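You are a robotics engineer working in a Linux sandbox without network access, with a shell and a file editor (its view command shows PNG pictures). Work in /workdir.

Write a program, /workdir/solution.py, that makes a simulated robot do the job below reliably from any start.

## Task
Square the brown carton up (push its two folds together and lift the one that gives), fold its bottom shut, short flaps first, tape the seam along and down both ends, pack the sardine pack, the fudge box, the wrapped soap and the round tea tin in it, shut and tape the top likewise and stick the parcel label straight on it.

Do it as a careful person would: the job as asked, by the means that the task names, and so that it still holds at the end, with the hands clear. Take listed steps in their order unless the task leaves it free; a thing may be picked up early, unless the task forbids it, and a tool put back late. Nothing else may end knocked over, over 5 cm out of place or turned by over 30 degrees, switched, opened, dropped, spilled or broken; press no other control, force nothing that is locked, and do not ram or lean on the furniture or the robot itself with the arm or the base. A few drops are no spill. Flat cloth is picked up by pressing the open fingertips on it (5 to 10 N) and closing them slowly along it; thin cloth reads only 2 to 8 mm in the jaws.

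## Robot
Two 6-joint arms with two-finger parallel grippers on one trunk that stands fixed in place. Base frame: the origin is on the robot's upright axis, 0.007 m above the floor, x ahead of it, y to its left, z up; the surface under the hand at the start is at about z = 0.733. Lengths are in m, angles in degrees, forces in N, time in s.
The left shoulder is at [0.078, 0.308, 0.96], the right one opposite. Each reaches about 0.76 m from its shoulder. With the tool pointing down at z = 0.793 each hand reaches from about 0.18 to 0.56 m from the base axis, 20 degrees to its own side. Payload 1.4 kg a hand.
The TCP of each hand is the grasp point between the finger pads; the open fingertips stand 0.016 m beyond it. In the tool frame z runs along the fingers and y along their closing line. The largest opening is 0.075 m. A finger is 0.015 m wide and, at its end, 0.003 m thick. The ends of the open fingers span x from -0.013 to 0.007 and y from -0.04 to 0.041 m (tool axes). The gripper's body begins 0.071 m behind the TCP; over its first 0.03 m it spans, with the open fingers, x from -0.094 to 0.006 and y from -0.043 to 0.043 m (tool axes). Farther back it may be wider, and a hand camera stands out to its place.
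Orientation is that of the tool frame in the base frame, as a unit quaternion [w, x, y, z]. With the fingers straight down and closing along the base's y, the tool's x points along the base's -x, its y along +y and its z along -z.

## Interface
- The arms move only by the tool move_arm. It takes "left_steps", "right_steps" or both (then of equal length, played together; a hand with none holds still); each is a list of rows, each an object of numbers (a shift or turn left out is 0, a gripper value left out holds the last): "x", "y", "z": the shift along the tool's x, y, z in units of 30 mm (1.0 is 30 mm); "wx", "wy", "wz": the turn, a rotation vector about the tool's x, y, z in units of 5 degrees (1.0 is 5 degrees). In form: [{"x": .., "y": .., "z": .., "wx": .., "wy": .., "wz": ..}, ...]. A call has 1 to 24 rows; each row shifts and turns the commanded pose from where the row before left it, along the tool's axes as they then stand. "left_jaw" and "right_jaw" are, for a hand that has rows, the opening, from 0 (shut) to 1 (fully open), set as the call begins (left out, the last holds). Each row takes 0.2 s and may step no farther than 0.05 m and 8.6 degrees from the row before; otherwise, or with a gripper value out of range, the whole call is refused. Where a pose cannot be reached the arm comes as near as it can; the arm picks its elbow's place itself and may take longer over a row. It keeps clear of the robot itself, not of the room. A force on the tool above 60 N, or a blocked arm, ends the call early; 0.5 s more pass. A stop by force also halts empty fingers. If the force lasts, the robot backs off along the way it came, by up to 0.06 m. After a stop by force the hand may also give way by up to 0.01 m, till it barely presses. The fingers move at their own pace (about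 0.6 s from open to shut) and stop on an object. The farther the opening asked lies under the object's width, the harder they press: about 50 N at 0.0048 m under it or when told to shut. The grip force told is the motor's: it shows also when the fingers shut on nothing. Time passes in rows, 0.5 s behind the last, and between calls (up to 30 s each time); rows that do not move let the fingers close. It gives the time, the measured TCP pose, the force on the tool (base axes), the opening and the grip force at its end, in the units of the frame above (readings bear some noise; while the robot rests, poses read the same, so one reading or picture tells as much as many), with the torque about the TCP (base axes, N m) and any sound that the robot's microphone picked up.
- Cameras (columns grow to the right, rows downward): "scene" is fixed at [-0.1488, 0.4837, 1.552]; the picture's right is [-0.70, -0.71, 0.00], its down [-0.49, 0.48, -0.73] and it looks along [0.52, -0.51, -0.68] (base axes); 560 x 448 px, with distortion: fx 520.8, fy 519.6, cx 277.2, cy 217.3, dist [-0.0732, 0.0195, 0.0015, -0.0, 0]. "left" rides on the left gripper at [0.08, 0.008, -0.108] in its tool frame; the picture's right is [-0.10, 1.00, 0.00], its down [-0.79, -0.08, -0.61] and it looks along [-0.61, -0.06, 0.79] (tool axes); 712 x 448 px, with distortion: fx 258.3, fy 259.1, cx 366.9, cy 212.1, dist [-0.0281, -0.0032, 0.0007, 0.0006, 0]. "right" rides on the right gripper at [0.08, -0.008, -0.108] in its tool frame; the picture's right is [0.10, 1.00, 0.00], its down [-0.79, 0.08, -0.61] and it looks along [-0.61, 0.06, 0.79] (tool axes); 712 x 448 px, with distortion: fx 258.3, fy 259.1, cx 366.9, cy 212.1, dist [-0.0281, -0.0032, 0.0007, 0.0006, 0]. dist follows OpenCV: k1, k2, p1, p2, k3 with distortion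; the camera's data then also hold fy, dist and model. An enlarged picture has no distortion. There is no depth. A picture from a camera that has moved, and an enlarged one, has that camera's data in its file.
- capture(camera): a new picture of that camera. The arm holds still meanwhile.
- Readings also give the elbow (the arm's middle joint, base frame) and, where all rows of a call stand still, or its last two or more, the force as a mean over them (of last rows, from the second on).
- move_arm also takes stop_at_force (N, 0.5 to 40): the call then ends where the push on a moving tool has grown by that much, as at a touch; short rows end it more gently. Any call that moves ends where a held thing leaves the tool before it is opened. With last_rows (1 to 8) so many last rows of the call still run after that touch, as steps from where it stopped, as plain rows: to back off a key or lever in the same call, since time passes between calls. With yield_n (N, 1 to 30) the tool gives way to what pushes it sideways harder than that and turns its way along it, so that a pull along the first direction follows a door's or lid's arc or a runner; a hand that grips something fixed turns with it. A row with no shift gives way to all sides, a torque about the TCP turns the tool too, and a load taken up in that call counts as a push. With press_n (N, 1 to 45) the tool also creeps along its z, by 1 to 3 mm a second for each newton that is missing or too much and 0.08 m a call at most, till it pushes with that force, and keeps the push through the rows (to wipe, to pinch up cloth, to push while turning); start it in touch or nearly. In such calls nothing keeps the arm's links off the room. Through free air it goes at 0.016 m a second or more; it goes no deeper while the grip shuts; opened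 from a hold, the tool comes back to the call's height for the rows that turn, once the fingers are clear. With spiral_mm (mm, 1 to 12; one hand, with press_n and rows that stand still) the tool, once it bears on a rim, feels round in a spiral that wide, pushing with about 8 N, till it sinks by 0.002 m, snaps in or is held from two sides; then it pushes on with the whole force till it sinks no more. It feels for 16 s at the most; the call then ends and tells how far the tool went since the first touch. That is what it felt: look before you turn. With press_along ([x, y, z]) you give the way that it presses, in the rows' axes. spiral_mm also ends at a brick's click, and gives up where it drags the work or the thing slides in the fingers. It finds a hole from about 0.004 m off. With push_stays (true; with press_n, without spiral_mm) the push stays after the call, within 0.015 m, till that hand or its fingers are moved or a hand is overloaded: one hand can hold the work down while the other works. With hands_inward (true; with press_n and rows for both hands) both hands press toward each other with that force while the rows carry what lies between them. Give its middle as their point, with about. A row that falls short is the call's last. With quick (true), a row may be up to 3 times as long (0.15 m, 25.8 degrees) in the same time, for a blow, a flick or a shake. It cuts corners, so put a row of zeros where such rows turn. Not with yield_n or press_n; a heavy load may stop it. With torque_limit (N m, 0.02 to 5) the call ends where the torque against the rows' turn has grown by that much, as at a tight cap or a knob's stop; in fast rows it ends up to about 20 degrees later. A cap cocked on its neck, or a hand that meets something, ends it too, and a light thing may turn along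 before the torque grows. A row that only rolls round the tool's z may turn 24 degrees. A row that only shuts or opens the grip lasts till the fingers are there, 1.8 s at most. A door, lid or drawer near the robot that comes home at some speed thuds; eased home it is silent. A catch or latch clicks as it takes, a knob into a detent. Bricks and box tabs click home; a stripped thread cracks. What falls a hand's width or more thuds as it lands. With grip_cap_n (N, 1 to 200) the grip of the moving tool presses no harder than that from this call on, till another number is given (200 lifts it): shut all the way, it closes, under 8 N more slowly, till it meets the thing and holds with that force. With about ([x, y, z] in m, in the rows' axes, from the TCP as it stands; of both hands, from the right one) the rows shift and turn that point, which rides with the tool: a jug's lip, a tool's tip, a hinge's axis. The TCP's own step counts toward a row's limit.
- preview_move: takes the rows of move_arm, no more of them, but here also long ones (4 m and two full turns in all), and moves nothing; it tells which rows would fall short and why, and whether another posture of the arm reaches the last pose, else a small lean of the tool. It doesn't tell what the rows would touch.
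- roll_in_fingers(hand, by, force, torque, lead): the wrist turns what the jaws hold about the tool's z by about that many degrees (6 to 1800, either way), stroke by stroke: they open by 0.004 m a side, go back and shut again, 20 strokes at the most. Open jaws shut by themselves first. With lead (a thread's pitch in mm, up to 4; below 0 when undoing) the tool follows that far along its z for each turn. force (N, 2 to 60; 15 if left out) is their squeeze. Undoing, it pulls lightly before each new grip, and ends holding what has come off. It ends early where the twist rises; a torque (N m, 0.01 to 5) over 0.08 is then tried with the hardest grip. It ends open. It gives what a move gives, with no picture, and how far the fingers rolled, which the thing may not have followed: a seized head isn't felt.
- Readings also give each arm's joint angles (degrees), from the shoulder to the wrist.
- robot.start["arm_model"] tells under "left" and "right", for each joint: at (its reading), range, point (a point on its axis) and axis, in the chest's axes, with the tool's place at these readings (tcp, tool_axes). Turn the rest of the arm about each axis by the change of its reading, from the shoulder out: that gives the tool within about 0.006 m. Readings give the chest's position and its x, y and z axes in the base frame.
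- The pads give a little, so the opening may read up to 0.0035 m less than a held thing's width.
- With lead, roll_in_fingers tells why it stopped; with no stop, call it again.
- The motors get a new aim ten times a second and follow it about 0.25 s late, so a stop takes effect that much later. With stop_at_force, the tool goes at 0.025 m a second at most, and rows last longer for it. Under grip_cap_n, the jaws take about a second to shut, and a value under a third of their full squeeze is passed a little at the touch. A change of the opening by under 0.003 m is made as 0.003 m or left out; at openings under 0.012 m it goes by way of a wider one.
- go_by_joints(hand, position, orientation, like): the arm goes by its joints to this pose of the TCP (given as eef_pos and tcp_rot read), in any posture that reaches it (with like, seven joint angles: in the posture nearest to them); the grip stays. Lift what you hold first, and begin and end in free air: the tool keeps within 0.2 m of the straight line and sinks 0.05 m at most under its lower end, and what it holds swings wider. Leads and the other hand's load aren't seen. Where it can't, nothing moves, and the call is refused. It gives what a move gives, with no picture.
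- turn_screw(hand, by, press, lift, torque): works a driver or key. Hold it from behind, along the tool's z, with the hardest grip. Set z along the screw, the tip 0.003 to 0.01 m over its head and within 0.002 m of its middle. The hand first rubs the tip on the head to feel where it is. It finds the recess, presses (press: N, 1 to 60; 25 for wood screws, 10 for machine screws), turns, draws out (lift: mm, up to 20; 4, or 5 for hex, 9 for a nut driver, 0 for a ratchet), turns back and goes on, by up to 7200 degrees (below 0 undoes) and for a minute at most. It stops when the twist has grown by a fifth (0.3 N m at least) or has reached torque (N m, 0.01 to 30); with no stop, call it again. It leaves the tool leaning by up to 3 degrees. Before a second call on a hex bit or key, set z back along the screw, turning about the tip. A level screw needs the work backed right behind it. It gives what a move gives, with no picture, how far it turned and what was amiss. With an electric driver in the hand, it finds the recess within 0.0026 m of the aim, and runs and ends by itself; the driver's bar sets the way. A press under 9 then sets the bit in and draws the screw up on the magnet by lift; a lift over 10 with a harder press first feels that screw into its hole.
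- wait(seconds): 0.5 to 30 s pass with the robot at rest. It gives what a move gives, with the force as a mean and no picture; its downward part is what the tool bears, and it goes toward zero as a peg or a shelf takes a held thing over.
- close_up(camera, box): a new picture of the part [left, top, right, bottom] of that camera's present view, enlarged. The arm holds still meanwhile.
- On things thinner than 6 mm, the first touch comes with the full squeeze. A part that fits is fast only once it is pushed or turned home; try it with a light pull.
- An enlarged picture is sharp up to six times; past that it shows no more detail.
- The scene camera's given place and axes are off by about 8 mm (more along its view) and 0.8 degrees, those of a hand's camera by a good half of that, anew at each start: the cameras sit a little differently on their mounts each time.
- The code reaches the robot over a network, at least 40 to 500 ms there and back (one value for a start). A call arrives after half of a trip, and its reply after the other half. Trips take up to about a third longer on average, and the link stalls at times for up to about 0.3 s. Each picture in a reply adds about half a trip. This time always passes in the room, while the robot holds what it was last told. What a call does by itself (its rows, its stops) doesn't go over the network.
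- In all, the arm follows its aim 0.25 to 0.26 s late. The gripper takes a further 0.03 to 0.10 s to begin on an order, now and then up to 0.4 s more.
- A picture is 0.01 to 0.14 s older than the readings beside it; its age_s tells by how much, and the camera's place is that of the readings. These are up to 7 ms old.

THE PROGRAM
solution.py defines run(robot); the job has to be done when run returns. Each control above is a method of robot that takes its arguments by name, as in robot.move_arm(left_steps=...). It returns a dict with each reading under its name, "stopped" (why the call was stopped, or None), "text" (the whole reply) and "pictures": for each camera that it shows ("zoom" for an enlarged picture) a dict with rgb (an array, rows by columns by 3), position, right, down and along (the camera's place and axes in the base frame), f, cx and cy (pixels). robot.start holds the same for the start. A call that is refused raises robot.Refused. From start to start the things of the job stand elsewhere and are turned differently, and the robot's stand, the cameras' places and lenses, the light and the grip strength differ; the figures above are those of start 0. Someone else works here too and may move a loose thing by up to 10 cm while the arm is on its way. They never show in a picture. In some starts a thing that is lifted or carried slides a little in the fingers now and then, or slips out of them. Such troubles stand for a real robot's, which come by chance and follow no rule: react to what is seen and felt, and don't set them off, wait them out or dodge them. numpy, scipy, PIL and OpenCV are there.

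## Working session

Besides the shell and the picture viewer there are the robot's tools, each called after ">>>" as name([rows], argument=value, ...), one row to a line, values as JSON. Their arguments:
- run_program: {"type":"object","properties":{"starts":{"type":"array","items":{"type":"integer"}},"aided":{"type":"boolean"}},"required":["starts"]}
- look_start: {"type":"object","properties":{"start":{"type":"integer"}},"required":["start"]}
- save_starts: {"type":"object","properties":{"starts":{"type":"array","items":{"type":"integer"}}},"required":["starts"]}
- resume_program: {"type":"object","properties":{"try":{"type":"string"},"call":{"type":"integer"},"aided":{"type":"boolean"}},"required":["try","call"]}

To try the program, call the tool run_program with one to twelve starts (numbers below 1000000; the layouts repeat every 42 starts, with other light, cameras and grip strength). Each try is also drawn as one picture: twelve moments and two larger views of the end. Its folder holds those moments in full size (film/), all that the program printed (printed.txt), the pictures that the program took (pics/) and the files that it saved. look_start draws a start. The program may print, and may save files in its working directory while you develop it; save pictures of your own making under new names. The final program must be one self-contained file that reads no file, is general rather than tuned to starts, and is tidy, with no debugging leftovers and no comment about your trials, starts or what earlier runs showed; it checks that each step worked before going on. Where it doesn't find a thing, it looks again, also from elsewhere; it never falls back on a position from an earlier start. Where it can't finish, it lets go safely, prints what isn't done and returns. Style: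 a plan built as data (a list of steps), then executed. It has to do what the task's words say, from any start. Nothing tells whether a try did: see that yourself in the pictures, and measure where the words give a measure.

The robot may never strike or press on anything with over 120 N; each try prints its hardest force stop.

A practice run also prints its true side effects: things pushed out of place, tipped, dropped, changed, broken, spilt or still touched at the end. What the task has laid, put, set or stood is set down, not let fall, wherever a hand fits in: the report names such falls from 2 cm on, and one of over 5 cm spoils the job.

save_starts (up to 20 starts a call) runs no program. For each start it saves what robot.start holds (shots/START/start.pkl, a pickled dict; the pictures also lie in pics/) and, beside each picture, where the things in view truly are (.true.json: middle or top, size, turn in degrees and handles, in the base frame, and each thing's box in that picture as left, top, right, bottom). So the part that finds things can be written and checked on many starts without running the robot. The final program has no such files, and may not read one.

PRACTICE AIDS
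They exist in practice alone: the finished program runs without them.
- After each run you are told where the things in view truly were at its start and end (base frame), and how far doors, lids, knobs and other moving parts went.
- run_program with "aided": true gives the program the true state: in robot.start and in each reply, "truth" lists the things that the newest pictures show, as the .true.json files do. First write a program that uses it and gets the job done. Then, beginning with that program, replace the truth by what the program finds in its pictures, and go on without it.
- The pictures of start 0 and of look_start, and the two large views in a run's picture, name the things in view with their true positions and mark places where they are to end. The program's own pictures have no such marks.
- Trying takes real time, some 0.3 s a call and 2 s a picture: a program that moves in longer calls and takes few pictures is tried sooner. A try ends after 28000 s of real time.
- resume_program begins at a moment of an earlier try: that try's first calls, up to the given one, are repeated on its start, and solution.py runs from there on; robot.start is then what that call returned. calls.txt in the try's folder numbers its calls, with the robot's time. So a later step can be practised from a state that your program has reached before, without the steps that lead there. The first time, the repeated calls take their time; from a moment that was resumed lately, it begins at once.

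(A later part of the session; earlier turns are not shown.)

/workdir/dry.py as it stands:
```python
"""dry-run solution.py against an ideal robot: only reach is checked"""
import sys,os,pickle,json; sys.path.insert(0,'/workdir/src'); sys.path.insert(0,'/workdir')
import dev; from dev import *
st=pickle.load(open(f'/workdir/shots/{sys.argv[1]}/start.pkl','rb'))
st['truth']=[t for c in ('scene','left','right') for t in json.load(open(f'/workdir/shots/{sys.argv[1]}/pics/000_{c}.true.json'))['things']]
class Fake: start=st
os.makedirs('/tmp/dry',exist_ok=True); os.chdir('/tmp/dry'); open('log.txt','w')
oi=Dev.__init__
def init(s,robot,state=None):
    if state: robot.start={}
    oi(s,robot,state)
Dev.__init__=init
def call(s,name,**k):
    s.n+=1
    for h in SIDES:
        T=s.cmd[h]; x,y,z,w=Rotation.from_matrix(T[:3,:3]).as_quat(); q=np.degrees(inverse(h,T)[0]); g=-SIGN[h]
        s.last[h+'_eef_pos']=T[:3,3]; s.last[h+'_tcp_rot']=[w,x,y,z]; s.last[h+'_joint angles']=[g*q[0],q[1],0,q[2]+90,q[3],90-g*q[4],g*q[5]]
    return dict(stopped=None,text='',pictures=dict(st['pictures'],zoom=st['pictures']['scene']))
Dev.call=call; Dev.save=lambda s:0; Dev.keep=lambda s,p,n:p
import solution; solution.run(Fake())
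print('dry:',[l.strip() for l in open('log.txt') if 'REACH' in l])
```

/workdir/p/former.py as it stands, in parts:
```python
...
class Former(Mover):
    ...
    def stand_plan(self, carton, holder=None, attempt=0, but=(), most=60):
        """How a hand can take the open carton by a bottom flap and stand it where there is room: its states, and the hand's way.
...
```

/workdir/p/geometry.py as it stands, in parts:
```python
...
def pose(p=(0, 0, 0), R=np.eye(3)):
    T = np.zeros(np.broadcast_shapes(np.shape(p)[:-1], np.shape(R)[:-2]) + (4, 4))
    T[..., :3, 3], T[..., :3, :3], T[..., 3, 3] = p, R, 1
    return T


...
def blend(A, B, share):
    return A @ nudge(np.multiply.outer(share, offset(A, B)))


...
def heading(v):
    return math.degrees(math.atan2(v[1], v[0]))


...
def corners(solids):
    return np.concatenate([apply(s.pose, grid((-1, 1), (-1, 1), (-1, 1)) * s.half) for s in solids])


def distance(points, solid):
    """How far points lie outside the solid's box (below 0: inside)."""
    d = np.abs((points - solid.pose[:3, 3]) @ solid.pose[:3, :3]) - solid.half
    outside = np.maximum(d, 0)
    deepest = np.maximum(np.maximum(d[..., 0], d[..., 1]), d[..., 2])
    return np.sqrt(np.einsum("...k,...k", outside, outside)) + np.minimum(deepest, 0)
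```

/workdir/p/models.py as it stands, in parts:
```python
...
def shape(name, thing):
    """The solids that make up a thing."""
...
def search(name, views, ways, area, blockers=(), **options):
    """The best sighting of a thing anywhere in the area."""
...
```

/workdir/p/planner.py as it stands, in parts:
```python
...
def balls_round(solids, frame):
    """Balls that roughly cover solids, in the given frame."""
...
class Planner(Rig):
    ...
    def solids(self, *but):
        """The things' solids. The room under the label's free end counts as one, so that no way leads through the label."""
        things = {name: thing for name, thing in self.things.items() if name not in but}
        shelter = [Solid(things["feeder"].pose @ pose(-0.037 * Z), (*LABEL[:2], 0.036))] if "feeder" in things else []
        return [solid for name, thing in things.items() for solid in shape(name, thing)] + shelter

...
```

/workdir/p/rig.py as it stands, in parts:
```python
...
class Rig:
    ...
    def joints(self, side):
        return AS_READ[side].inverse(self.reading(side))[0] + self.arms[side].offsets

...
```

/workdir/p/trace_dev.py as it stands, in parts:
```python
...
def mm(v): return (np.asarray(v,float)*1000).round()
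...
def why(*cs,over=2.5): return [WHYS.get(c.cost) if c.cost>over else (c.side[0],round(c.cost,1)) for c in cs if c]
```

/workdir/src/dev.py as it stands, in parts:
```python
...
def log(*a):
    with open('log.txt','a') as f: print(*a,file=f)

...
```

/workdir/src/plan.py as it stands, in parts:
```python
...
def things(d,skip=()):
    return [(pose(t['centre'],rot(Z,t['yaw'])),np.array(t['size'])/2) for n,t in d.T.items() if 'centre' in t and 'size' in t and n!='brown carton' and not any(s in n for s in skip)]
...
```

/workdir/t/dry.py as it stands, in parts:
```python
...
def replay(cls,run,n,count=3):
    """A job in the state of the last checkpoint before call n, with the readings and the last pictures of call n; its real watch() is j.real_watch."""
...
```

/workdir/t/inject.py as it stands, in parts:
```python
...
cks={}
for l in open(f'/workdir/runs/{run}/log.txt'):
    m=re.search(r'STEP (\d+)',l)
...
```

```bash
cd /workdir; cat sh.py | head -12; ls runs/133_start212/shot2[89]*.pkl runs/133_start212/shot30*.pkl | xargs -n1 basename | tr '\n' ' '; awk '$1>=290 && $1<=302' runs/133_start212/read.txt | cut -c1-170; cat p/planner.py
```

```text
# sh.py RUN START cols scale n... : tile shots (n) or overlays (oN) to v/a.png
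import sys,glob,pickle,cv2,numpy as np
from PIL import Image
R=f'/workdir/runs/{sys.argv[1]}_start{sys.argv[2]}'; cols=int(sys.argv[3]); scale=float(sys.argv[4]); I=[]
for n in sys.argv[5:]:
    if n[0]=='o': I+=[np.array(Image.open(sorted(glob.glob(f'{R}/o{int(n[1:]):03d}_*'))[-1]))]
    else:
        p=pickle.load(open(f'{R}/shot{int(n):03d}.pkl','rb'))['pic']['rgb'].copy(); cv2.putText(p,n,(5,25),0,.8,(255,255,255),2); I.append(p)
I=[cv2.resize(i,None,fx=scale,fy=scale,interpolation=cv2.INTER_AREA) for i in I]
h=max(i.shape[0] for i in I); w=max(i.shape[1] for i in I); S=np.zeros((h*(-(-len(I)//cols)),w*cols,3),np.uint8)
for n,i in enumerate(I): S[n//cols*h:n//cols*h+i.shape[0],n%cols*w:n%cols*w+i.shape[1]]=i
Image.fromarray(S).save('/workdir/v/a.png')
shot284.pkl shot285.pkl shot286.pkl shot293.pkl shot295.pkl shot297.pkl shot299.pkl shot301.pkl shot302.pkl shot303.pkl 290 l [234 -88 940] q [75 14 154 -71 99 -71] F [-1 2 1] w 2.7 58 r [330 -314 954] q [-29 -5 126 45 41 -10] F [-2 6 -2] w 58.2 0
291 l [233 -89 940] q [75 14 154 -71 99 -71] F [-2 2 2] w 2.7 59 r [266 -237 1196] q [41 -47 107 62 106 -84] F [3 -2 -3] w 58.2 0
292 l [329 -87 1010] q [57 2 137 -38 81 -70] F [0 0 -7] w 2.5 58 r [266 -239 1196] q [41 -47 107 62 107 -84] F [4 -1 -4] w 58.2 0
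294 l [365 -114 1110] q [55 3 106 -5 84 -51] F [-5 6 -4] w 2.5 58 r [266 -239 1196] q [41 -47 107 62 107 -84] F [3 -1 -4] w 58.2 0
296 l [401 -139 1101] q [52 17 83 12 81 -29] F [-6 6 -5] w 2.5 58 r [266 -239 1196] q [41 -47 107 62 107 -84] F [3 -2 -3] w 58.2 0
298 l [439 -157 1075] q [48 28 70 17 78 -9] F [-8 7 -1] w 2.5 58 r [266 -239 1196] q [41 -47 107 62 107 -84] F [3 -1 -4] w 58.2 0
300 l [436 -176 1059] q [48 28 78 3 76 -6] F [1 -3 13] w 2.7 58 r [266 -239 1196] q [41 -47 107 62 107 -84] F [3 -1 -3] w 58.2 0
from rig import *

# ---------------------------------------------------------------- planning moves

# One moment of a move: a pose for each candidate, the jaws' opening, the solids to keep off,
# those that the fingertips may touch, balls that cover what is held, and the other arm's joints.
Stage = namedtuple("Stage", "poses opening solids touched held other", defaults=((), np.zeros((0, 4)), None))
Choice = namedtuple("Choice", "cost side poses index")

# A hand's tips, the corners of its body and its camera.
HAND_ENDS = np.vstack([[*TIP, 0], hand_parts(0)[2], hand_parts(0)[4][-1]])


def tool_turns():
    """An even spread of tool orientations, from level to straight down."""
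    n = np.arange(160) + 0.5
    z = 0.05 - 1.05 * n / len(n)
    ways = np.c_[np.sqrt(1 - z * z) * np.cos(2.39996 * n), np.sqrt(1 - z * z) * np.sin(2.39996 * n), z]
    return (axes(ways, X)[:, None] @ rot(Z, np.arange(0, 360, 20))).reshape(-1, 3, 3)


ANY_TURN = tool_turns()


def tip_at(point, R):
    """Tool poses that put the fingertips at the point."""
    return pose(point - R @ TIP, R)


def balls_round(solids, frame):
    """Balls that roughly cover solids, in the given frame."""
    balls = []
    for solid in moved(inv(frame), solids):
        r = max(min(solid.half), 0.008)
        inside = np.maximum(np.array(solid.half) - r, 0) * (1 if solid.sides == 4 else 0.8)
        centres = grid(*[np.linspace(-h, h, int(2 * h / (r + 0.025)) + 2) if h > 0.005 else [0] for h in inside])
        balls.append(np.c_[apply(solid.pose, centres), np.full(len(centres), r)])
    return np.concatenate(balls)


def viewpoints(side, target, distances, elevations):
    """Tool poses whose camera sees the target just beyond the fingertips."""
    far, around, down, roll = grid(distances, range(0, 360, 15), elevations, range(0, 360, 20)).T
    looking = rot(Z, around) @ rot(Y, down + 90)
    return pose(target - far[:, None] * looking[:, :, 2], looking @ rot(Z, roll) @ rot(X, -18)) @ inv(MOUNT[side])


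def stacked(stages):
    return np.array(np.broadcast_arrays(*[np.reshape(stage.poses, (-1, 4, 4)) for stage in stages]))


def cheapest(choices):
    return min(choices, key=lambda choice: choice[0])


class Planner(Rig):
    """Knows where the things are, and finds postures and ways that keep off them."""

    def __init__(self, robot):
        super().__init__(robot)
        self.table, self.things, self.mishaps = 0.74, {}, []

    def solids(self, *but):
        """The things' solids. The room under the label's free end counts as one, so that no way leads through the label."""
        things = {name: thing for name, thing in self.things.items() if name not in but}
        shelter = [Solid(things["feeder"].pose @ pose(-0.037 * Z), (*LABEL[:2], 0.036))] if "feeder" in things else []
        return [solid for name, thing in things.items() for solid in shape(name, thing)] + shelter

    def cramp(self, side, Q, stage, room=None):
        """How much each ball of the arm lacks of its clearance at each joint vector: 0 for nothing, 1 at a touch.

        The robot keeps clear of itself by its readings, so there has to be room by those, too."""
        hand = np.vstack(hand_parts(stage.opening) + [stage.held])
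        (centres, radii), as_read = self.arms[side].balls(Q, hand), AS_READ[side].balls(Q - self.arms[side].offsets, hand)[0]
        behind = np.ones(len(radii))
        behind[:len(hand)] = np.r_[TIP[2] - hand[:len(hand) - len(stage.held), 2], np.full(len(stage.held), 0.009)]
        want = np.clip(0.3 * behind, 0.004, 0.022) if room is None else np.full(len(radii), room)
        firm = (behind > 0.01) | (room is not None)
        lack = np.maximum(1 - (centres[..., 2] - radii - self.table - 1.5 * (room or 0)) / want, 0) * firm
        lack = np.maximum(lack, 1.2 - (off_trunk(as_read, radii) - 0.4 * (room or 0) - self.wariness) / 0.024)
        flat = centres.reshape(-1, len(radii), 3)
        middles = flat.mean(0)
        sweep = np.linalg.norm(flat - middles, axis=2).max(0) + radii + want
        for solids, counted in ((stage.solids, True), (stage.touched, firm)):
            for solid in solids:
                near = np.flatnonzero((distance(middles, solid) < sweep) & counted)
                if len(near):
                    lack[..., near] = np.maximum(lack[..., near], 1 - (distance(centres[..., near, :], solid) - radii[near]) / want[near])
        big = np.flatnonzero((radii > 0.0075) | (behind < 0.005))
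        own = big[big < len(hand)]
        upper = carry(self.arms[side].frames(Q)[1], np.outer([0, 0.06, 0.12, 0.18], [0, 0, 1, 0]))
        for others, size in ((upper, 0.045), (SHOULDER[side] + POLE, 0.062)):
            apart = np.linalg.norm(centres[..., own, None, :] - others[..., None, :, :], axis=-1).min(-1) - radii[own] - size
            lack[..., own] = np.maximum(lack[..., own], 1.5 - (apart - self.wariness) / 0.03)
        if stage.other is not None:
            other = OTHER[side]
            theirs = np.vstack(hand_parts(self.opening(other)) + [self.load[other].balls])
            for mine, arm, q in ((centres, self.arms[other], stage.other), (as_read, AS_READ[other], stage.other - self.arms[other].offsets)):
                others, sizes = arm.balls(q, theirs)
                mine, others = mine[..., big, :], np.vstack([others, SHOULDER[other] + POLE])
                reach, sizes = (r + 0.008 * (r > 0.033) for r in (radii[big], np.r_[sizes, [0.056] * len(POLE)]))
                apart = np.sqrt(np.maximum((mine ** 2).sum(-1)[..., None] + (others ** 2).sum(-1) - 2 * mine @ others.T, 0))
                lack[..., big] = np.maximum(lack[..., big], 1 - ((apart - sizes).min(-1) - reach - self.wariness) / (0.03 + min(room or 0, 0.03)))
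        return lack

    def rate(self, side, stages, prefer=0.0, stay=0.01, slack=np.inf):
        """What each candidate costs in reach and clearance; those that cannot come within slack of the best get no cost."""
        Q, margin = self.arms[side].inverse(stacked(stages))
        margin = np.minimum(margin, 84 - np.degrees(np.abs(Q[..., 4]))).min(0)
        cost = prefer + 2 * np.maximum(0, 1 - margin / 20) ** 2 + (12 - margin) * (margin < 2) + stay * ((Q[0] - self.aim[side]) ** 2).sum(-1)
        cost = cost + 10 * (np.abs(np.diff(Q, axis=0)) > 2.2).any((0, 2))
        order, total = np.argsort(cost), np.full(len(cost), np.inf)
        for first in range(0, min(len(order), 1500), 150):
            batch = order[first:first + 150]
            if first and cost[batch[0]] > min(total.min() + slack, cost.min() + 10):
                break
            lack = np.array([self.cramp(side, q[batch], stage).max(-1) for q, stage in zip(Q, stages)])
            total[batch] = cost[batch] + 4 * lack.max(0) ** 2
            if total[batch].min() == total.min():  #D
                n = total[batch].argmin()  #D
                self.why = (side, round(total.min(), 2), "margin", round(margin[batch[n]]), "lack", lack[:, n].round(1), "q", np.degrees(Q[0, batch[n]]).round())  #D
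        return total

    def choose(self, side, stages, prefer=0.0, stay=0.01):
        """The candidate that is best within reach and clear of things at all stages; rather not one that passes where the step has gone wrong before."""
        poses = stacked(stages)
        shunned = sum((np.exp(-(((poses - hands[side]) / [0.5, 0.5, 0.5, 0.04]) ** 2).sum((2, 3)).min(0)) for hands in self.mishaps), np.zeros(poses.shape[1]))
        total = self.rate(side, stages, prefer + shunned, stay, -0.2)
        n = total.argmin()
        WHYS[total[n] - shunned[n]] = self.why  #D
        return Choice(total[n] - shunned[n], side, poses[:, n], n)

    def route(self, side, goal, stage):
        """Joint vectors, a row apart, along a smooth way to the goal that keeps off everything. A heavy load is kept low."""
        start, chance = self.aim[side], np.random.default_rng(int(10 * self.reply["time"]))

        def ways(bows, count):
            u = (0.5 - 0.5 * np.cos(np.linspace(0, math.pi, count)))[:, None]
            return start + u * (goal - start) + np.hstack([9 * u * (1 - u) ** 3, 16 * (u - u * u) ** 2, 9 * u ** 3 * (1 - u)]) @ bows

        ends = self.cramp(side, np.array([start, goal]), stage, 0.03)
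        ends = np.maximum(ends, np.minimum(0.3, ends.max(1, keepdims=True)))
        places = self.arms[side].forward(np.array([start, goal]))[:, :3, 3]

        def costs(bows):
            Q = ways(bows, 26)[:, 1:-1]
            passed = self.arms[side].forward(Q)[..., None, :3, 3] - places
            away, lofty = np.linalg.norm(passed, axis=-1), np.maximum(passed[..., 2].min(-1) - 0.06, 0).max(-1) * (self.load[side].weight > 2)
            lack = np.maximum(self.cramp(side, Q, stage, 0.03) - (ends * np.clip(1.1 - away[..., None] / 0.15, 0, 1)).max(-2), 0).max(-1)
            low = np.minimum(np.maximum(self.arms[side].limits()[0] + 0.1, [-3, -1.3, -1.2, -3, -1.3, -3]), np.minimum(start, goal))
            high = np.maximum(np.minimum(self.arms[side].limits()[1] - 0.1, [3, 3, 3, 3, 1.3, 3]), np.maximum(start, goal))
            beyond = np.maximum(0, np.maximum(low - Q, Q - high)).sum((1, 2))
            beyond += 10 * np.maximum(0, min(0.06, outreach(start), outreach(goal)) - outreach(Q)).sum(1)
            length = np.linalg.norm(np.diff(Q, axis=1) * [1, 1, 1, 0.5, 0.5, 0.3], axis=2).sum(1)
            return 5 * (lack ** 2).sum(1) + 20 * beyond + 3 * lofty, length, lack.max(1)

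        raised = np.array([[0, -0.3, 0, 0.3, 0, 0], [0, 0, -0.3, 0.3, 0, 0], [0, -0.3, -0.1, 0, 0, 0], [0, -0.3, 0.15, 0, 0, 0]])
        bows = np.concatenate([np.zeros((1, 3, 6))] + [raised[:, None] * np.array(shares)[:, None] * size for size in (0.4, 1, 1.8)
                                                       for shares in ((1, 0, 0), (0, 0, 1), (0.8, 0, 0.8))])
        for width in (0.3, 0.2, 0.4, 0.15, 0.3, 0.1, 0.15, 0.07, 0.05, 0.03):
            harm, length, worst = costs(bows)
            order = np.argsort(harm + length)
            best = bows[order[0]]
            if harm[order[0]] < 0.1:
                break
            noise = chance.normal(size=(50, 3, 6)) * width * chance.uniform(0.1, 1, (50, 3, 1))
            bows = np.concatenate([bows[order[:5]], bows[order[np.arange(50) % 5]] * chance.uniform(0.8, 1.1, (50, 1, 1)) + noise])
        if harm[order[0]] > 0.3:  #D
            log("   route", side, "harm", harm[order[0]], "worst", worst[order[0]], "ends", ends, "length", length[order[0]])  #D
        if worst[order[0]] > 0.9:
            raise Failed(f"the {side} arm has no free way")
        Q = ways(best, 100)
        far, turned = gap(self.arms[side].forward(Q[:-1]), self.arms[side].forward(Q[1:]))
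        rows = np.r_[0, np.cumsum(np.max([far / 0.04, turned / 7, np.abs(np.diff(Q, axis=0)).max(1) / 0.17], 0))]
        at = np.linspace(0, rows[-1], int(rows[-1]) + 2)[1:]
        return np.transpose([np.interp(np.r_[at[:-1], rows[-1] - min(0.3, 0.3 * rows[-1]), rows[-1]], rows, column) for column in Q.T])

    def go(self, side, goal, opening=None, but=()):
        """Take a hand through free air to a pose."""
        widest = max(self.opening(side), opening or 0)
        stage = Stage(goal, widest, self.solids(*but), (), self.load[side].balls, self.joints(OTHER[side]))
        self.bias[side] = np.zeros(6)
        self.play({side: self.route(side, self.arms[side].inverse(goal)[0], stage)}, jaws=None if opening is None else {side: opening})
        if not self.load[side].weight:
            self.learn_friction(side)

    def drawn_back(self, side, start, up):
        """A pose this much higher that the hand can go straight to. It may swing outwards to ease the wrist. A flap that it holds down is no hindrance."""
        x, y, swing = grid(*[(-0.06, -0.03, 0, 0.03, 0.06)] * 2, (0, 0.15, 0.3)).T
        turns = expm(np.outer(swing, unit(np.cross(start[:3, 3] - SHOULDER[side], Z))))
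        goals, balls = tip_at(apply(start, TIP) + np.c_[x, y, 0 * x + up], turns @ start[:3, :3]), np.vstack(hand_parts(self.opening(side))[:2])
        solids = [solid for solid in self.solids() if abs(solid.pose[2, 1]) < 0.6 or (distance(carry(start, balls), solid) - balls[:, 3]).min() > 0.006]
        stages = [Stage(blend(start, goals, share), self.opening(side), (), solids, self.load[side].balls, self.joints(OTHER[side])) for share in (0.3, 0.6, 1)]
        return self.choose(side, stages, 8 * np.hypot(x, y) + 4 * swing).poses[-1]

    def nearness(self, side, Q, points):
        """How near the arm comes to the points, at one joint vector or many."""
        return KDTree(points).query(self.arms[side].balls(Q, HAND_ENDS)[0])[0].min(-1)

    def lookout(self, side, target, far=0.42, aside=0.3, keep_off=None):
        """Take a hand out of the other's way, and away from any points given, to where its camera sees the target."""
        poses = viewpoints(side, target, far * np.array([0.7, 0.85, 1, 1.15, 1.3]), (35, 45, 55, 65, 75))
        eyes = (poses @ MOUNT[side])[:, :3, 3] - target
        prefer = (30 * (np.linalg.norm(eyes, axis=1) - far) ** 2 + 4 * (unit(eyes)[:, 2] - 0.75) ** 2
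                  + 60 * np.maximum(0, aside - SIGN[side] * (poses[:, 1, 3] - target[1])) ** 2
                  + 200 * np.maximum(0, self.table + 0.24 - poses[:, 2, 3]) ** 2 + 200 * np.maximum(0, 0.15 - poses[:, 0, 3]) ** 2
                  + (np.maximum(0, 0.05 - off_trunk(carry(poses, HAND_ENDS), 0.016).min(1)) / 0.02) ** 2)
        Q, margin = self.arms[side].inverse(poses)
        fair = margin > min(0, margin.max() - 5)
        poses, prefer = poses[fair], prefer[fair]
        parts = self.arms[side].balls(Q[fair], hand_parts(0)[3])[0] - target
        prefer += np.maximum(0, 1 - np.linalg.norm(np.cross(parts, unit(self.scene["position"] - target)), axis=2) / 0.2).mean(1) * 3
        if keep_off is not None:
            prefer += (np.maximum(0, 0.2 - self.nearness(side, Q[fair], keep_off)) / 0.04) ** 2
        stage = Stage(poses, OPEN, self.solids(), (), self.load[side].balls, self.joints(OTHER[side]))
        self.go(side, self.choose(side, [stage], prefer, 0.03).poses[0])
```

```bash
cd /workdir; python3 sh.py 133 212 3 1.0 293 295 297 299 303 301
```

```text
(no output)
```

View /workdir/v/a.png

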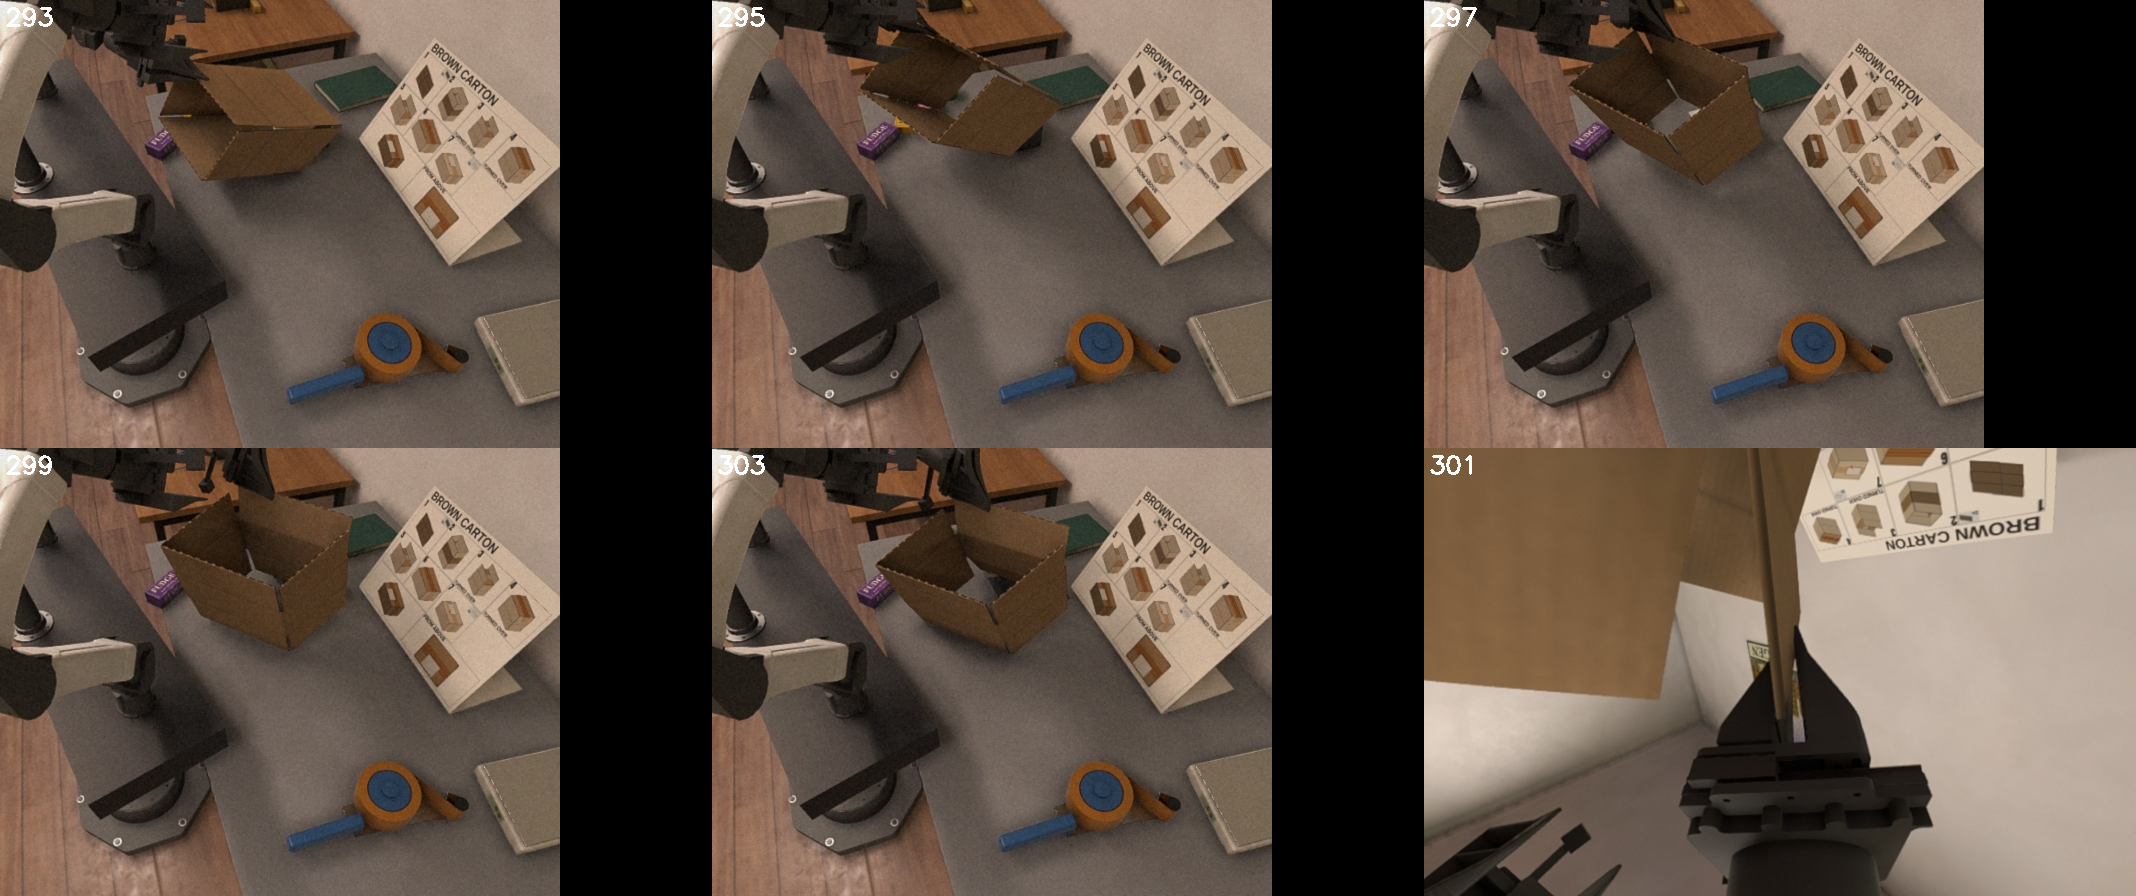

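```bash
cd /workdir; sed -n '/def opening_cost/,/def push_folds/p' p/former.py | grep -v '#D$'; cat t/dry.py
```

```text
    def opening_cost(self, carton):
        """How hard the flat carton is to open and take where it lies, were the goods out of the way."""
        left, right = self.fold_pushes(carton, (FLAT, 25, 60, 88), GOODS)
        holding = self.straddle(carton, (25, 60, 100), but=GOODS)
        standing = self.stand_plan(bent(carton, {"corner": 94}), self.arms["right"].inverse(holding.poses[-1])[0], but=GOODS, most=10)[1]
        return max(overhung(ground(carton.pose, 0) @ SLAB_MIDDLE), *(choice.cost for choice in (left, right, holding, standing)))

    def opening_spot(self, carton):
        """Where to open the flat carton: about the usual spot, unless other things leave no room there."""
        spots = OPENING_SPOT + grid(np.arange(-0.15, 0.1, 0.01), np.arange(-0.28, 0.15, 0.02), range(-32, 25, 4))
        places, unusual = pose(spots * [1, 1, 0] + self.table * Z, rot(Z, spots[:, 2])), np.linalg.norm((spots - OPENING_SPOT) / OPENING_SLACK, axis=1)
        cramped = self.crowding(places, [Solid(pose(0.01 * Z), SLAB)], self.solids("carton", *GOODS), 0.008, 0.06) + overhung(places)
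        if cramped[unusual < 1.3].min() < 2:
            return OPENING_SPOT
        within = inv(ground(carton.pose, self.table) @ SLAB_MIDDLE) @ carton.pose
        return cheapest_of(0.5 * cramped + unusual, lambda n: (self.opening_cost(carton._replace(pose=places[n] @ within)), spots[n]), 50)[1]

    def nudge_plan(self, carton, spot, trouble, blocked):
        """The push on an edge that brings the flat carton nearest to a spot where it is easily opened, if any does; but not along the blocked ways."""
        G = ground(carton.pose, self.table) @ SLAB_MIDDLE
        edge, along, aside, length = grid((0, 90, 180, 270), np.linspace(-0.88, 0.88, 7), (-11, 0, 11), (0.03, 0.06, 0.095)).T
        normals = rot(Z, edge) @ X
        points, ways = (normals + along[:, None] * np.cross(Z, normals)) * SLAB * [1, 1, 0], -rot(Z, edge + aside) @ X
        lever = np.cross(points, ways)[:, 2]
        twist = np.c_[ways, np.outer(lever / 0.12 ** 2, Z)] * (length / (1 + (lever / 0.12) ** 2))[:, None]
        places = [G @ nudge(share * twist) for share in (0, 0.25, 0.5, 0.75, 1)]
        fixed, hands = self.solids("carton", *GOODS), [Solid(pose([0.245 * s, 0, 0.045]), (0.03, 0.02, 0.02)) for s in (1, -1)]

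        def badness(P):
            yaw = np.degrees(np.arctan2(P[:, 1, 0], P[:, 0, 0]))
            return (((np.c_[P[:, :2, 3], yaw] - spot) / OPENING_SLACK) ** 2).sum(1) + self.crowding(P, hands, fixed, 0.03, 9) / 5 + overhung(P)

        def squeeze(P):
            return self.crowding(P, [Solid(pose(0.01 * Z), SLAB)], self.solids("carton"), 0.015, 0.06)

        loss = badness(places[-1]) - badness(G[None]) + np.maximum(0, np.max([squeeze(P) for P in places[2::2]], 0) - 0.7 * squeeze(G[None])) + 3 * length
        loss += sum(99 * (ways @ G[:3, :3].T @ way > 0.7) for way in blocked)

        def plan(n):
            out, choices = G[:3, :3] @ normals[n], []
            poses = [tip_on(apply(P[n], points[n] + 0.002 * Z), ANY_TURN, out, Z) for P in places]
            poses = [pose(0.014 * out + 0.045 * Z) @ poses[0], pose(0.012 * out) @ poses[0]] + poses
            for side in SIDES:
                J = self.arms[side].jacobian(self.arms[side].inverse(poses[4])[0], TIP)
                sinking = (J[:, 2] * (-out @ J) / STIFFNESS).sum(1) / (J[:, 2] ** 2 / STIFFNESS).sum(1)
                prefer = np.maximum(0, sinking) ** 2 + np.minimum(0, slant(ANY_TURN, out) / 25) ** 2 + 2 + 2 * ANY_TURN[:, 2, 2]
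                choices.append(self.choose(side, [Stage(P, 0, self.solids("carton")) for P in poses], prefer))
            choice = cheapest(choices)
            after = carton._replace(pose=places[-1][n] @ inv(G) @ carton.pose)
            return (choice.cost + min(self.opening_cost(after), 6)) / 3 if choice.cost < FAIR else 99, (choice, out, after)

        cost, made = cheapest_of(loss, plan, 60)
        return made if cost < min(trouble, 6) / 3 + 0.5 * (trouble > FAIR) else None

    def lay_handy(self, attempt):
        """Push the flat carton by its edges to where both hands can get at it, and move the goods that are in the way."""
        if not lying(self.carton):
            return
        standing = resting(bent(self.carton, {"corner": 90})._replace(pose=self.carton.pose @ turn(X, 90)), self.table)
        places, cost = self.work_spots([standing], but=GOODS)
        work = Solid(places[cost.argmin()] @ standing.pose, (LENGTH / 2 + 0.065, WIDTH / 2 + 0.04, 0.3))
        unhandy = angle(self.carton, "corner") < 14 and self.opening_cost(self.carton) > 2.5
        blocked, spot = [], self.opening_spot(self.carton) if unhandy else OPENING_SPOT
        wanted = Solid(pose(spot * [1, 1, 0] + self.table * Z, rot(Z, spot[2])), SLAB + [0, 0.02, 0.3])
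        self.make_room(work, Solid(ground(self.carton.pose, self.table) @ SLAB_MIDDLE, (0.3, 0.1, 0.3)), *[wanted] * int(unhandy))
        for pushes in range(9 * unhandy):
            trouble = self.opening_cost(self.watch())
            plan = pushes < 8 and trouble > 1.7 + 0.15 * pushes and self.nudge_plan(self.carton, spot, trouble, blocked)
            if not plan:
                break
            choice, out, after = plan
            self.make_way(choice)
            self.come_to([choice])
            way = pose(0.001 * Z) @ self.feel_table([choice])[choice.side]
            self.move({choice.side: pose(0.008 * Z) @ way[1]}, 0.05)
            for goal in way[1:]:
                self.creep({choice.side: goal}, 0.002, 2, 5, {choice.side: [out, np.cross(Z, out)]}, speed=0.05)
                if np.linalg.norm(self.effort(choice.side)) > 9 or np.linalg.norm(self.lag(choice.side)) > 0.023:
                    blocked.append(-out)
                    break
            else:
                blocked = []
            self.move({choice.side: pose(0.01 * out + 0.05 * Z) @ self.hand(choice.side)})
            self.things["carton"] = after
            self.step_back(choice.side)
        G, hand = ground(self.carton.pose, self.table), np.vstack(hand_parts(0))
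        low = carry(inv(G) @ self.fold_push("left", self.carton, (FLAT, 88), but=GOODS).poses[1], hand)
        low = low[low[:, 2] - hand[:, 3] < 0.06]
        if self.fold_push("left", self.carton, (FLAT, 88)).cost > 2:
            self.make_room(Solid(G @ pose((low.min(0) + low.max(0)) / 2), np.ptp(low, axis=0) / 2 + [0.04, 0.04, 0.3]), work)

    def push_folds(self, goals, span, force, corner, speed=0.07, rest=0, **options):
from common import *
from survey import *
import copy
LAY=pickle.load(open('/workdir/t/lay.pkl','rb')); st=pickle.load(open('/workdir/shots/9/start.pkl','rb'))
def make(cls,n):
    class Fake:
        start=st; Refused=KeyError; t=0
        def move_arm(s,**k):
            s.t+=.7+.2*max([len(b) for a,b in k.items() if 'steps' in a]+[0]); r=dict(j.reply,stopped=None,text='',time=s.t)
            for h in SIDES:
                T=AS_READ[h].forward(j.aim[h]); r[h+'_eef_pos']=T[:3,3]; r[h+'_tcp_rot']=np.roll(Rotation.from_matrix(T[:3,:3]).as_quat(),1)
                if h+'_jaw' in k: r[h+'_grip_width']=max(k[h+'_jaw']*.075,getattr(j,'fake_width',.003))
            return r
        wait=move_arm
    class Dry(cls):
        def shoot(s,*a,**k): pass
        look=shoot
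        def watch(s,*g,**k):
            if g: s.things['carton']=g[0]
            return s.carton
        def close_look(s,side,name): j.fake_width=2*GOODS[name][1][1] if name in GOODS else .022; return True
        def review(s): pass
        def check_held(s,side): pass
        def pinch(s,*a): j.fake_width=.003; cls.pinch(s,*a)
    j=Dry(Fake()); j.table,j.things=copy.deepcopy(LAY[n]); j.home=dict(j.things)
    feet=corners([s for s in j.solids() if s.colour]); j.free=cv2.convexHull(feet[feet[:,2]<j.table+.02,:2].astype(np.float32))[:,0].astype(float)
    j.step_back(); return j
def from_ck(cls,path):
    j=make(cls,3)
    with open('/workdir/runs/'+path,'rb') as f: pickle.load(f); d=pickle.load(f)[0]
    j.__dict__.update(d); return j
def replay(cls,run,n,count=3):
    """A job in the state of the last checkpoint before call n, with the readings and the last pictures of call n; its real watch() is j.real_watch."""
    import harness,os,types
    ck=[f for f in sorted(glob.glob(f'/workdir/runs/{run}/ck*.pkl')) if int(f[-8:-4])<=n][-1]
    j=from_ck(cls,ck[14:]); shots=[]
    for k in range(n-count+1,n+1):
        d=pickle.load(open(f'/workdir/runs/{run}/shot{k:03d}.pkl','rb')); r=j.reply=d['last']; p=d['pic']
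        cam=min(SIDES,key=lambda s:np.linalg.norm(np.array(r[s+'_eef_pos'])-p['position'])); cam=cam if np.linalg.norm(np.array(r[cam+'_eef_pos'])-p['position'])<.2 else 'scene'
        shots.append(j.snapshot(cam,p))
    j.restart(*SIDES); harness.H.T=d['T']; harness.H.job=j; j.true=harness.true_carton()
    j.look=lambda *a,**k:[j.view(s) for s in shots]; j.real_watch=types.MethodType(cls.watch,j); return j
```

```bash
cd /workdir; grep -h " stand " runs/13[013]_start*/log.txt | sed 's/  */ /g' | cut -c1-60 | awk '{printf "%s | ", $0} END {print ""}'; for d in runs/13[013]_start*; do n=$(grep -m1 " stand " $d/log.txt | cut -d' ' -f1); echo -n "${d#runs/}: "; awk -v a=$n '$1>a && $1<a+32' $d/log.txt | grep TRUE | sed 's/  */ /g' | head -5 | sed -E 's/^[0-9]+ \(\[ ?(-?[0-9]+) (-?[0-9]+) (-?[0-9]+)\] ([0-9.]+).*TRUE \[ ?(-?[0-9]+) (-?[0-9]+) (-?[0-9]+)\] yaw (-?[0-9]+) roll (-?[0-9]+) pitch (-?[0-9]+) c ([0-9]+).*/\1 \2 \3 \4 \5 \6 \7 \9/' | awk '{printf "(%d %d %d r%d) ", $5-$1,$6-$2,$7-$3,$8} END {print ""}'; done | tail -14
```

```text
272 stand ((left 2.69 margin 7 lack [0 0.4 0.4 0.3 0.3 0.2 0 | 146 stand ((l 1.6)) [400 -117] 118 | 192 stand ((l 1.9)) [400 -157] 118 | 117 stand ((l 1.8)) [440 -117] 118 | 150 stand ((l 1.5)) [400 -157] 118 | 423 LEFT (open the carton and stand it up) | 168 stand ((l 1.3)) [440 -117] 118 | 168 stand ((left 2.58 margin 16 lack [0.5 0.3 0.4 0.4 0.3 0. | 148 stand ((l 1.5)) [360 -157] 118 | 221 stand ((l 1.2)) [400 -117] 118 | 179 stand ((l 1.3)) [360 -157] 118 | 214 stand ((l 1.3)) [320 -197] 118 | 143 stand ((left 2.66 margin 15 lack [0.6 0.5 0.5 0.5 0.4 0. | 275 stand ((l 1.9)) [320 -197] 118 | 207 stand ((l 2)) [360 -157] 118 | 224 stand ((l 1.7)) [400 -157] 118 | 155 stand ((l 1.9)) [440 -117] 118 | 376 stand ((left 6.68 margin 15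 lack [1.1 1 0.8 0.8 0.8 0.8  | 407 stand ((left 31.1 margin 9 lack [2.7 2.3 0.7 0.7 0.7 0.7 | 464 stand ((left 3.19 margin 17 lack [0.6 0.2 0.3 0.3 0.3 0. | 600 LEFT (open the carton and stand it up) | 188 stand ((l 1.9)) [440 -117] 118 | 152 stand ((l 2.4)) [440 -157] 118 | 140 stand ((l 1.5)) [360 -157] 118 | 248 stand ((l 1.3)) [460 -168] 148 | 162 stand ((l 1.1)) [360 -157] 118 | 123 stand ((l 1.5)) [400 -117] 118 | 279 stand ((l 2.3)) [360 -157] 118 | 355 stand ((left 33.1 margin 23 lack [2.8 2.2 0.4 0.4 0.4 0. | 382 stand ((left 18.7 margin 13 lack [1.9 1.3 1.3 1.3 1.3 1. | 438 stand ((left 25.9 margin 34 lack [2.5 1.5 0.7 0.7 0.7 0. | 493 stand ((left 11 margin 27 lack [1.5 1 1 1 1 1 1 0.2] q [ | 520 stand ((left 29.1 margin 28 lack [2.6 1.9 1.1 1.1 1.1 1. | 538 LEFT (open the carton and stand it up) | 215 stand ((l 1.9)) [360 -197] 118 | 243 stand ((l 1.7)) [380 -208] 148 | 142 stand ((l 1.8)) [400 -117] 118 | 256 stand ((l 2.1)) [400 -157] 118 | 122 stand ((l 1.9)) [440 -117] 118 | 174 stand ((l 1.4)) [400 -117] 118 | 177 stand ((l 1.4)) [440 -117] 118 | 264 stand ((l 2.2)) [360 -117] 118 | 117 stand ((l 2.1)) [400 -157] 118 | 350 stand ((l 2.4)) [320 -237] 118 | 120 stand ((left 2.64 margin 16 lack [0.5 0 0.3 0.3 0.2 0.2  | 
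131_start90: (6 14 9 r113) (1 5 -8 r133) (-7 -3 -4 r155) (-4 -12 -9 r177) (-5 1 2 r-180) 
131_start98: (-3 11 3 r117) (1 -3 7 r135) (-4 -10 -1 r159) (-3 -17 -5 r180) (2 -22 -2 r-180) 
133_start212: (8 11 0 r112) (15 15 -7 r129) (3 2 -20 r151) (24 -13 -8 r161) (-303 -180 161 r0) 
133_start213: (-12 -23 -9 r112) (3 -17 -8 r130) (-1 -2 -4 r152) (-4 -12 -12 r174) (-1 13 0 r180) 
133_start217: (1 -4 -1 r113) (-1 11 -13 r133) (-3 6 -7 r156) (-1 -13 -9 r177) (-13 3 6 r-179) 
133_start219: (12 18 10 r109) (7 6 -1 r129) (3 -11 -12 r151) (-2 -24 -18 r173) (0 -9 0 r180) 
133_start220: (12 17 3 r109) (9 9 -6 r128) (2 -3 -14 r151) (1 -12 -20 r172) (3 10 3 r179) 
133_start221: (7 19 0 r110) (6 12 -2 r131) (-5 0 -10 r154) (-8 -11 -14 r175) (2 8 1 r179) 
133_start223: (6 -2 11 r110) (9 -4 13 r128) (8 -8 -3 r151) (5 -19 -11 r172) (5 1 5 r178) 
133_start226: (2 4 8 r114) (2 3 -6 r133) (1 1 -1 r156) (3 -9 -7 r178) (3 4 0 r180) 
133_start230: (14 14 4 r109) (10 2 1 r128) (5 -7 -9 r151) (5 -17 -13 r172) (5 6 3 r179) 
133_start232: (10 10 1 r108) (5 -1 -4 r128) (-3 -11 -11 r151) (-1 -21 -15 r173) (5 4 1 r179) 
133_start234: (-29 -28 4 r114) (-18 -38 0 r133) (-2 -9 -6 r156) (3 -23 -13 r177) (1 -10 0 r180) 
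133_start241: (12 5 -5 r109) (7 10 -9 r129) (-1 -3 -16 r152) (-2 -14 -19 r173) (1 7 3 r179) 
```

```bash
cd /workdir/t; cat > s1.py <<'E'
from dry import *
from job import *
import sys,re,time
def clear(j,cartons):
    out=[]
    for a,b in zip(cartons,cartons[1:]):
        for s in (0,.33,.66):
            c=a._replace(pose=blend(a.pose,b.pose,s),form=(1-s)*np.array(a.form)+s*np.array(b.form)); B=balls_round(shape('carton',c),pose())
            out.append(round(1000*min((distance(B[:,:3],o)-B[:,3]).min() for o in j.solids('carton'))))
    return out
for run in sys.argv[1:]:
    L=open(f'/workdir/runs/{run}/log.txt').read()
    n=int(re.search(r'(\d+) +stand ',L)[1])
    j=replay(Job,run,n); j.things['carton']=j.true; t=time.time()
    cartons,choice=j.stand_plan(j.true,j.joints('right'))
    print(run,why(choice),mm(cartons[-1].pose[:2,3]),round(heading(cartons[-1].pose[:3,0])),'z',[mm(corners(shape('carton',c))[:,2].min()-j.table) for c in cartons[2:5]],clear(j,cartons),round(time.time()-t,1))
E
OPENBLAS_NUM_THREADS=1 python3 s1.py 133_start212 133_start213 133_start217 133_start234 133_start230 133_start223 131_start150 2>&1 | tail; grep -n "def blend" -A8 ../p/geometry.py
```

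```text
133_start212 [('l', np.float64(2.3))] [ 360. -157.] 118 z [np.float64(52.0), np.float64(50.0), np.float64(50.0)] [-7, -5, -6, -4, 12, 31, 38, 46, 54, 44, 23, 28, 55, 55, 55] 1.0
133_start213 [('left', np.float64(2.51), 'margin', 12, 'lack', array([0. , 0.2, 0.4, 0.3, 0.3, 0.2, 0.2, 0. ]), 'q', array([-71.,  30.,  47., -70., -13.,  70.]))] [ 360. -237.] 118 z [np.float64(50.0), np.float64(47.0), np.float64(50.0)] [15, 2, -16, -33, -27, -18, 8, 24, 38, 48, 50, 67, 99, 99, 94] 2.9
133_start217 [('l', np.float64(1.4))] [ 389. -161.] 133 z [np.float64(46.0), np.float64(45.0), np.float64(50.0)] [34, 18, 3, -17, -15, -11, 15, 25, 33, 38, 33, 47, 76, 76, 76] 2.7
133_start234 [('l', np.float64(2.2))] [ 320. -237.] 118 z [np.float64(41.0), np.float64(40.0), np.float64(50.0)] [0, -6, -24, -37, -43, -41, -17, -7, 9, 21, 12, 21, 43, 43, 43] 2.8
133_start230 [('left', np.float64(2.69), 'margin', 4, 'lack', array([0.1, 0. , 0. , 0. , 0. , 0.1, 0.1, 0. ]), 'q', array([-84.,   3.,  81., -72.,  13.,  66.]))] [ 360. -157.] 118 z [np.float64(51.0), np.float64(48.0), np.float64(50.0)] [18, 5, 12, 41, 59, 75, 86, 77, 70, 74, 92, 115, 139, 137, 133] 2.8
133_start223 [('l', np.float64(1.5))] [ 400. -117.] 118 z [np.float64(49.0), np.float64(47.0), np.float64(50.0)] [51, 38, 20, 0, 11, 22, 39, 54, 63, 59, 47, 53, 64, 59, 58] 1.1
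131_start150 [('left', np.float64(6.13), 'margin', 14, 'lack', array([1.1, 1. , 0.9, 0.8, 0.8, 0.8, 0.8, 0. ]), 'q', array([-85.,  52.,  20., -72.,  12.,  90.]))] [ 320. -197.] 118 z [np.float64(54.0), np.float64(50.0), np.float64(50.0)] [-3, -17, -28, -33, -29, -8, 9, 21, 35, 43, 21, 15, 25, 25, 25] 2.3
80:def blend(A, B, share):
81-    return A @ nudge(np.multiply.outer(share, offset(A, B)))
82-
83-
84-def gap(A, B):
85-    """Distance (m) and angle (degrees) between poses."""
86-    v = offset(A, B)
87-    return np.linalg.norm(v[..., :3], axis=-1), np.degrees(np.linalg.norm(v[..., 3:], axis=-1))
88-
```

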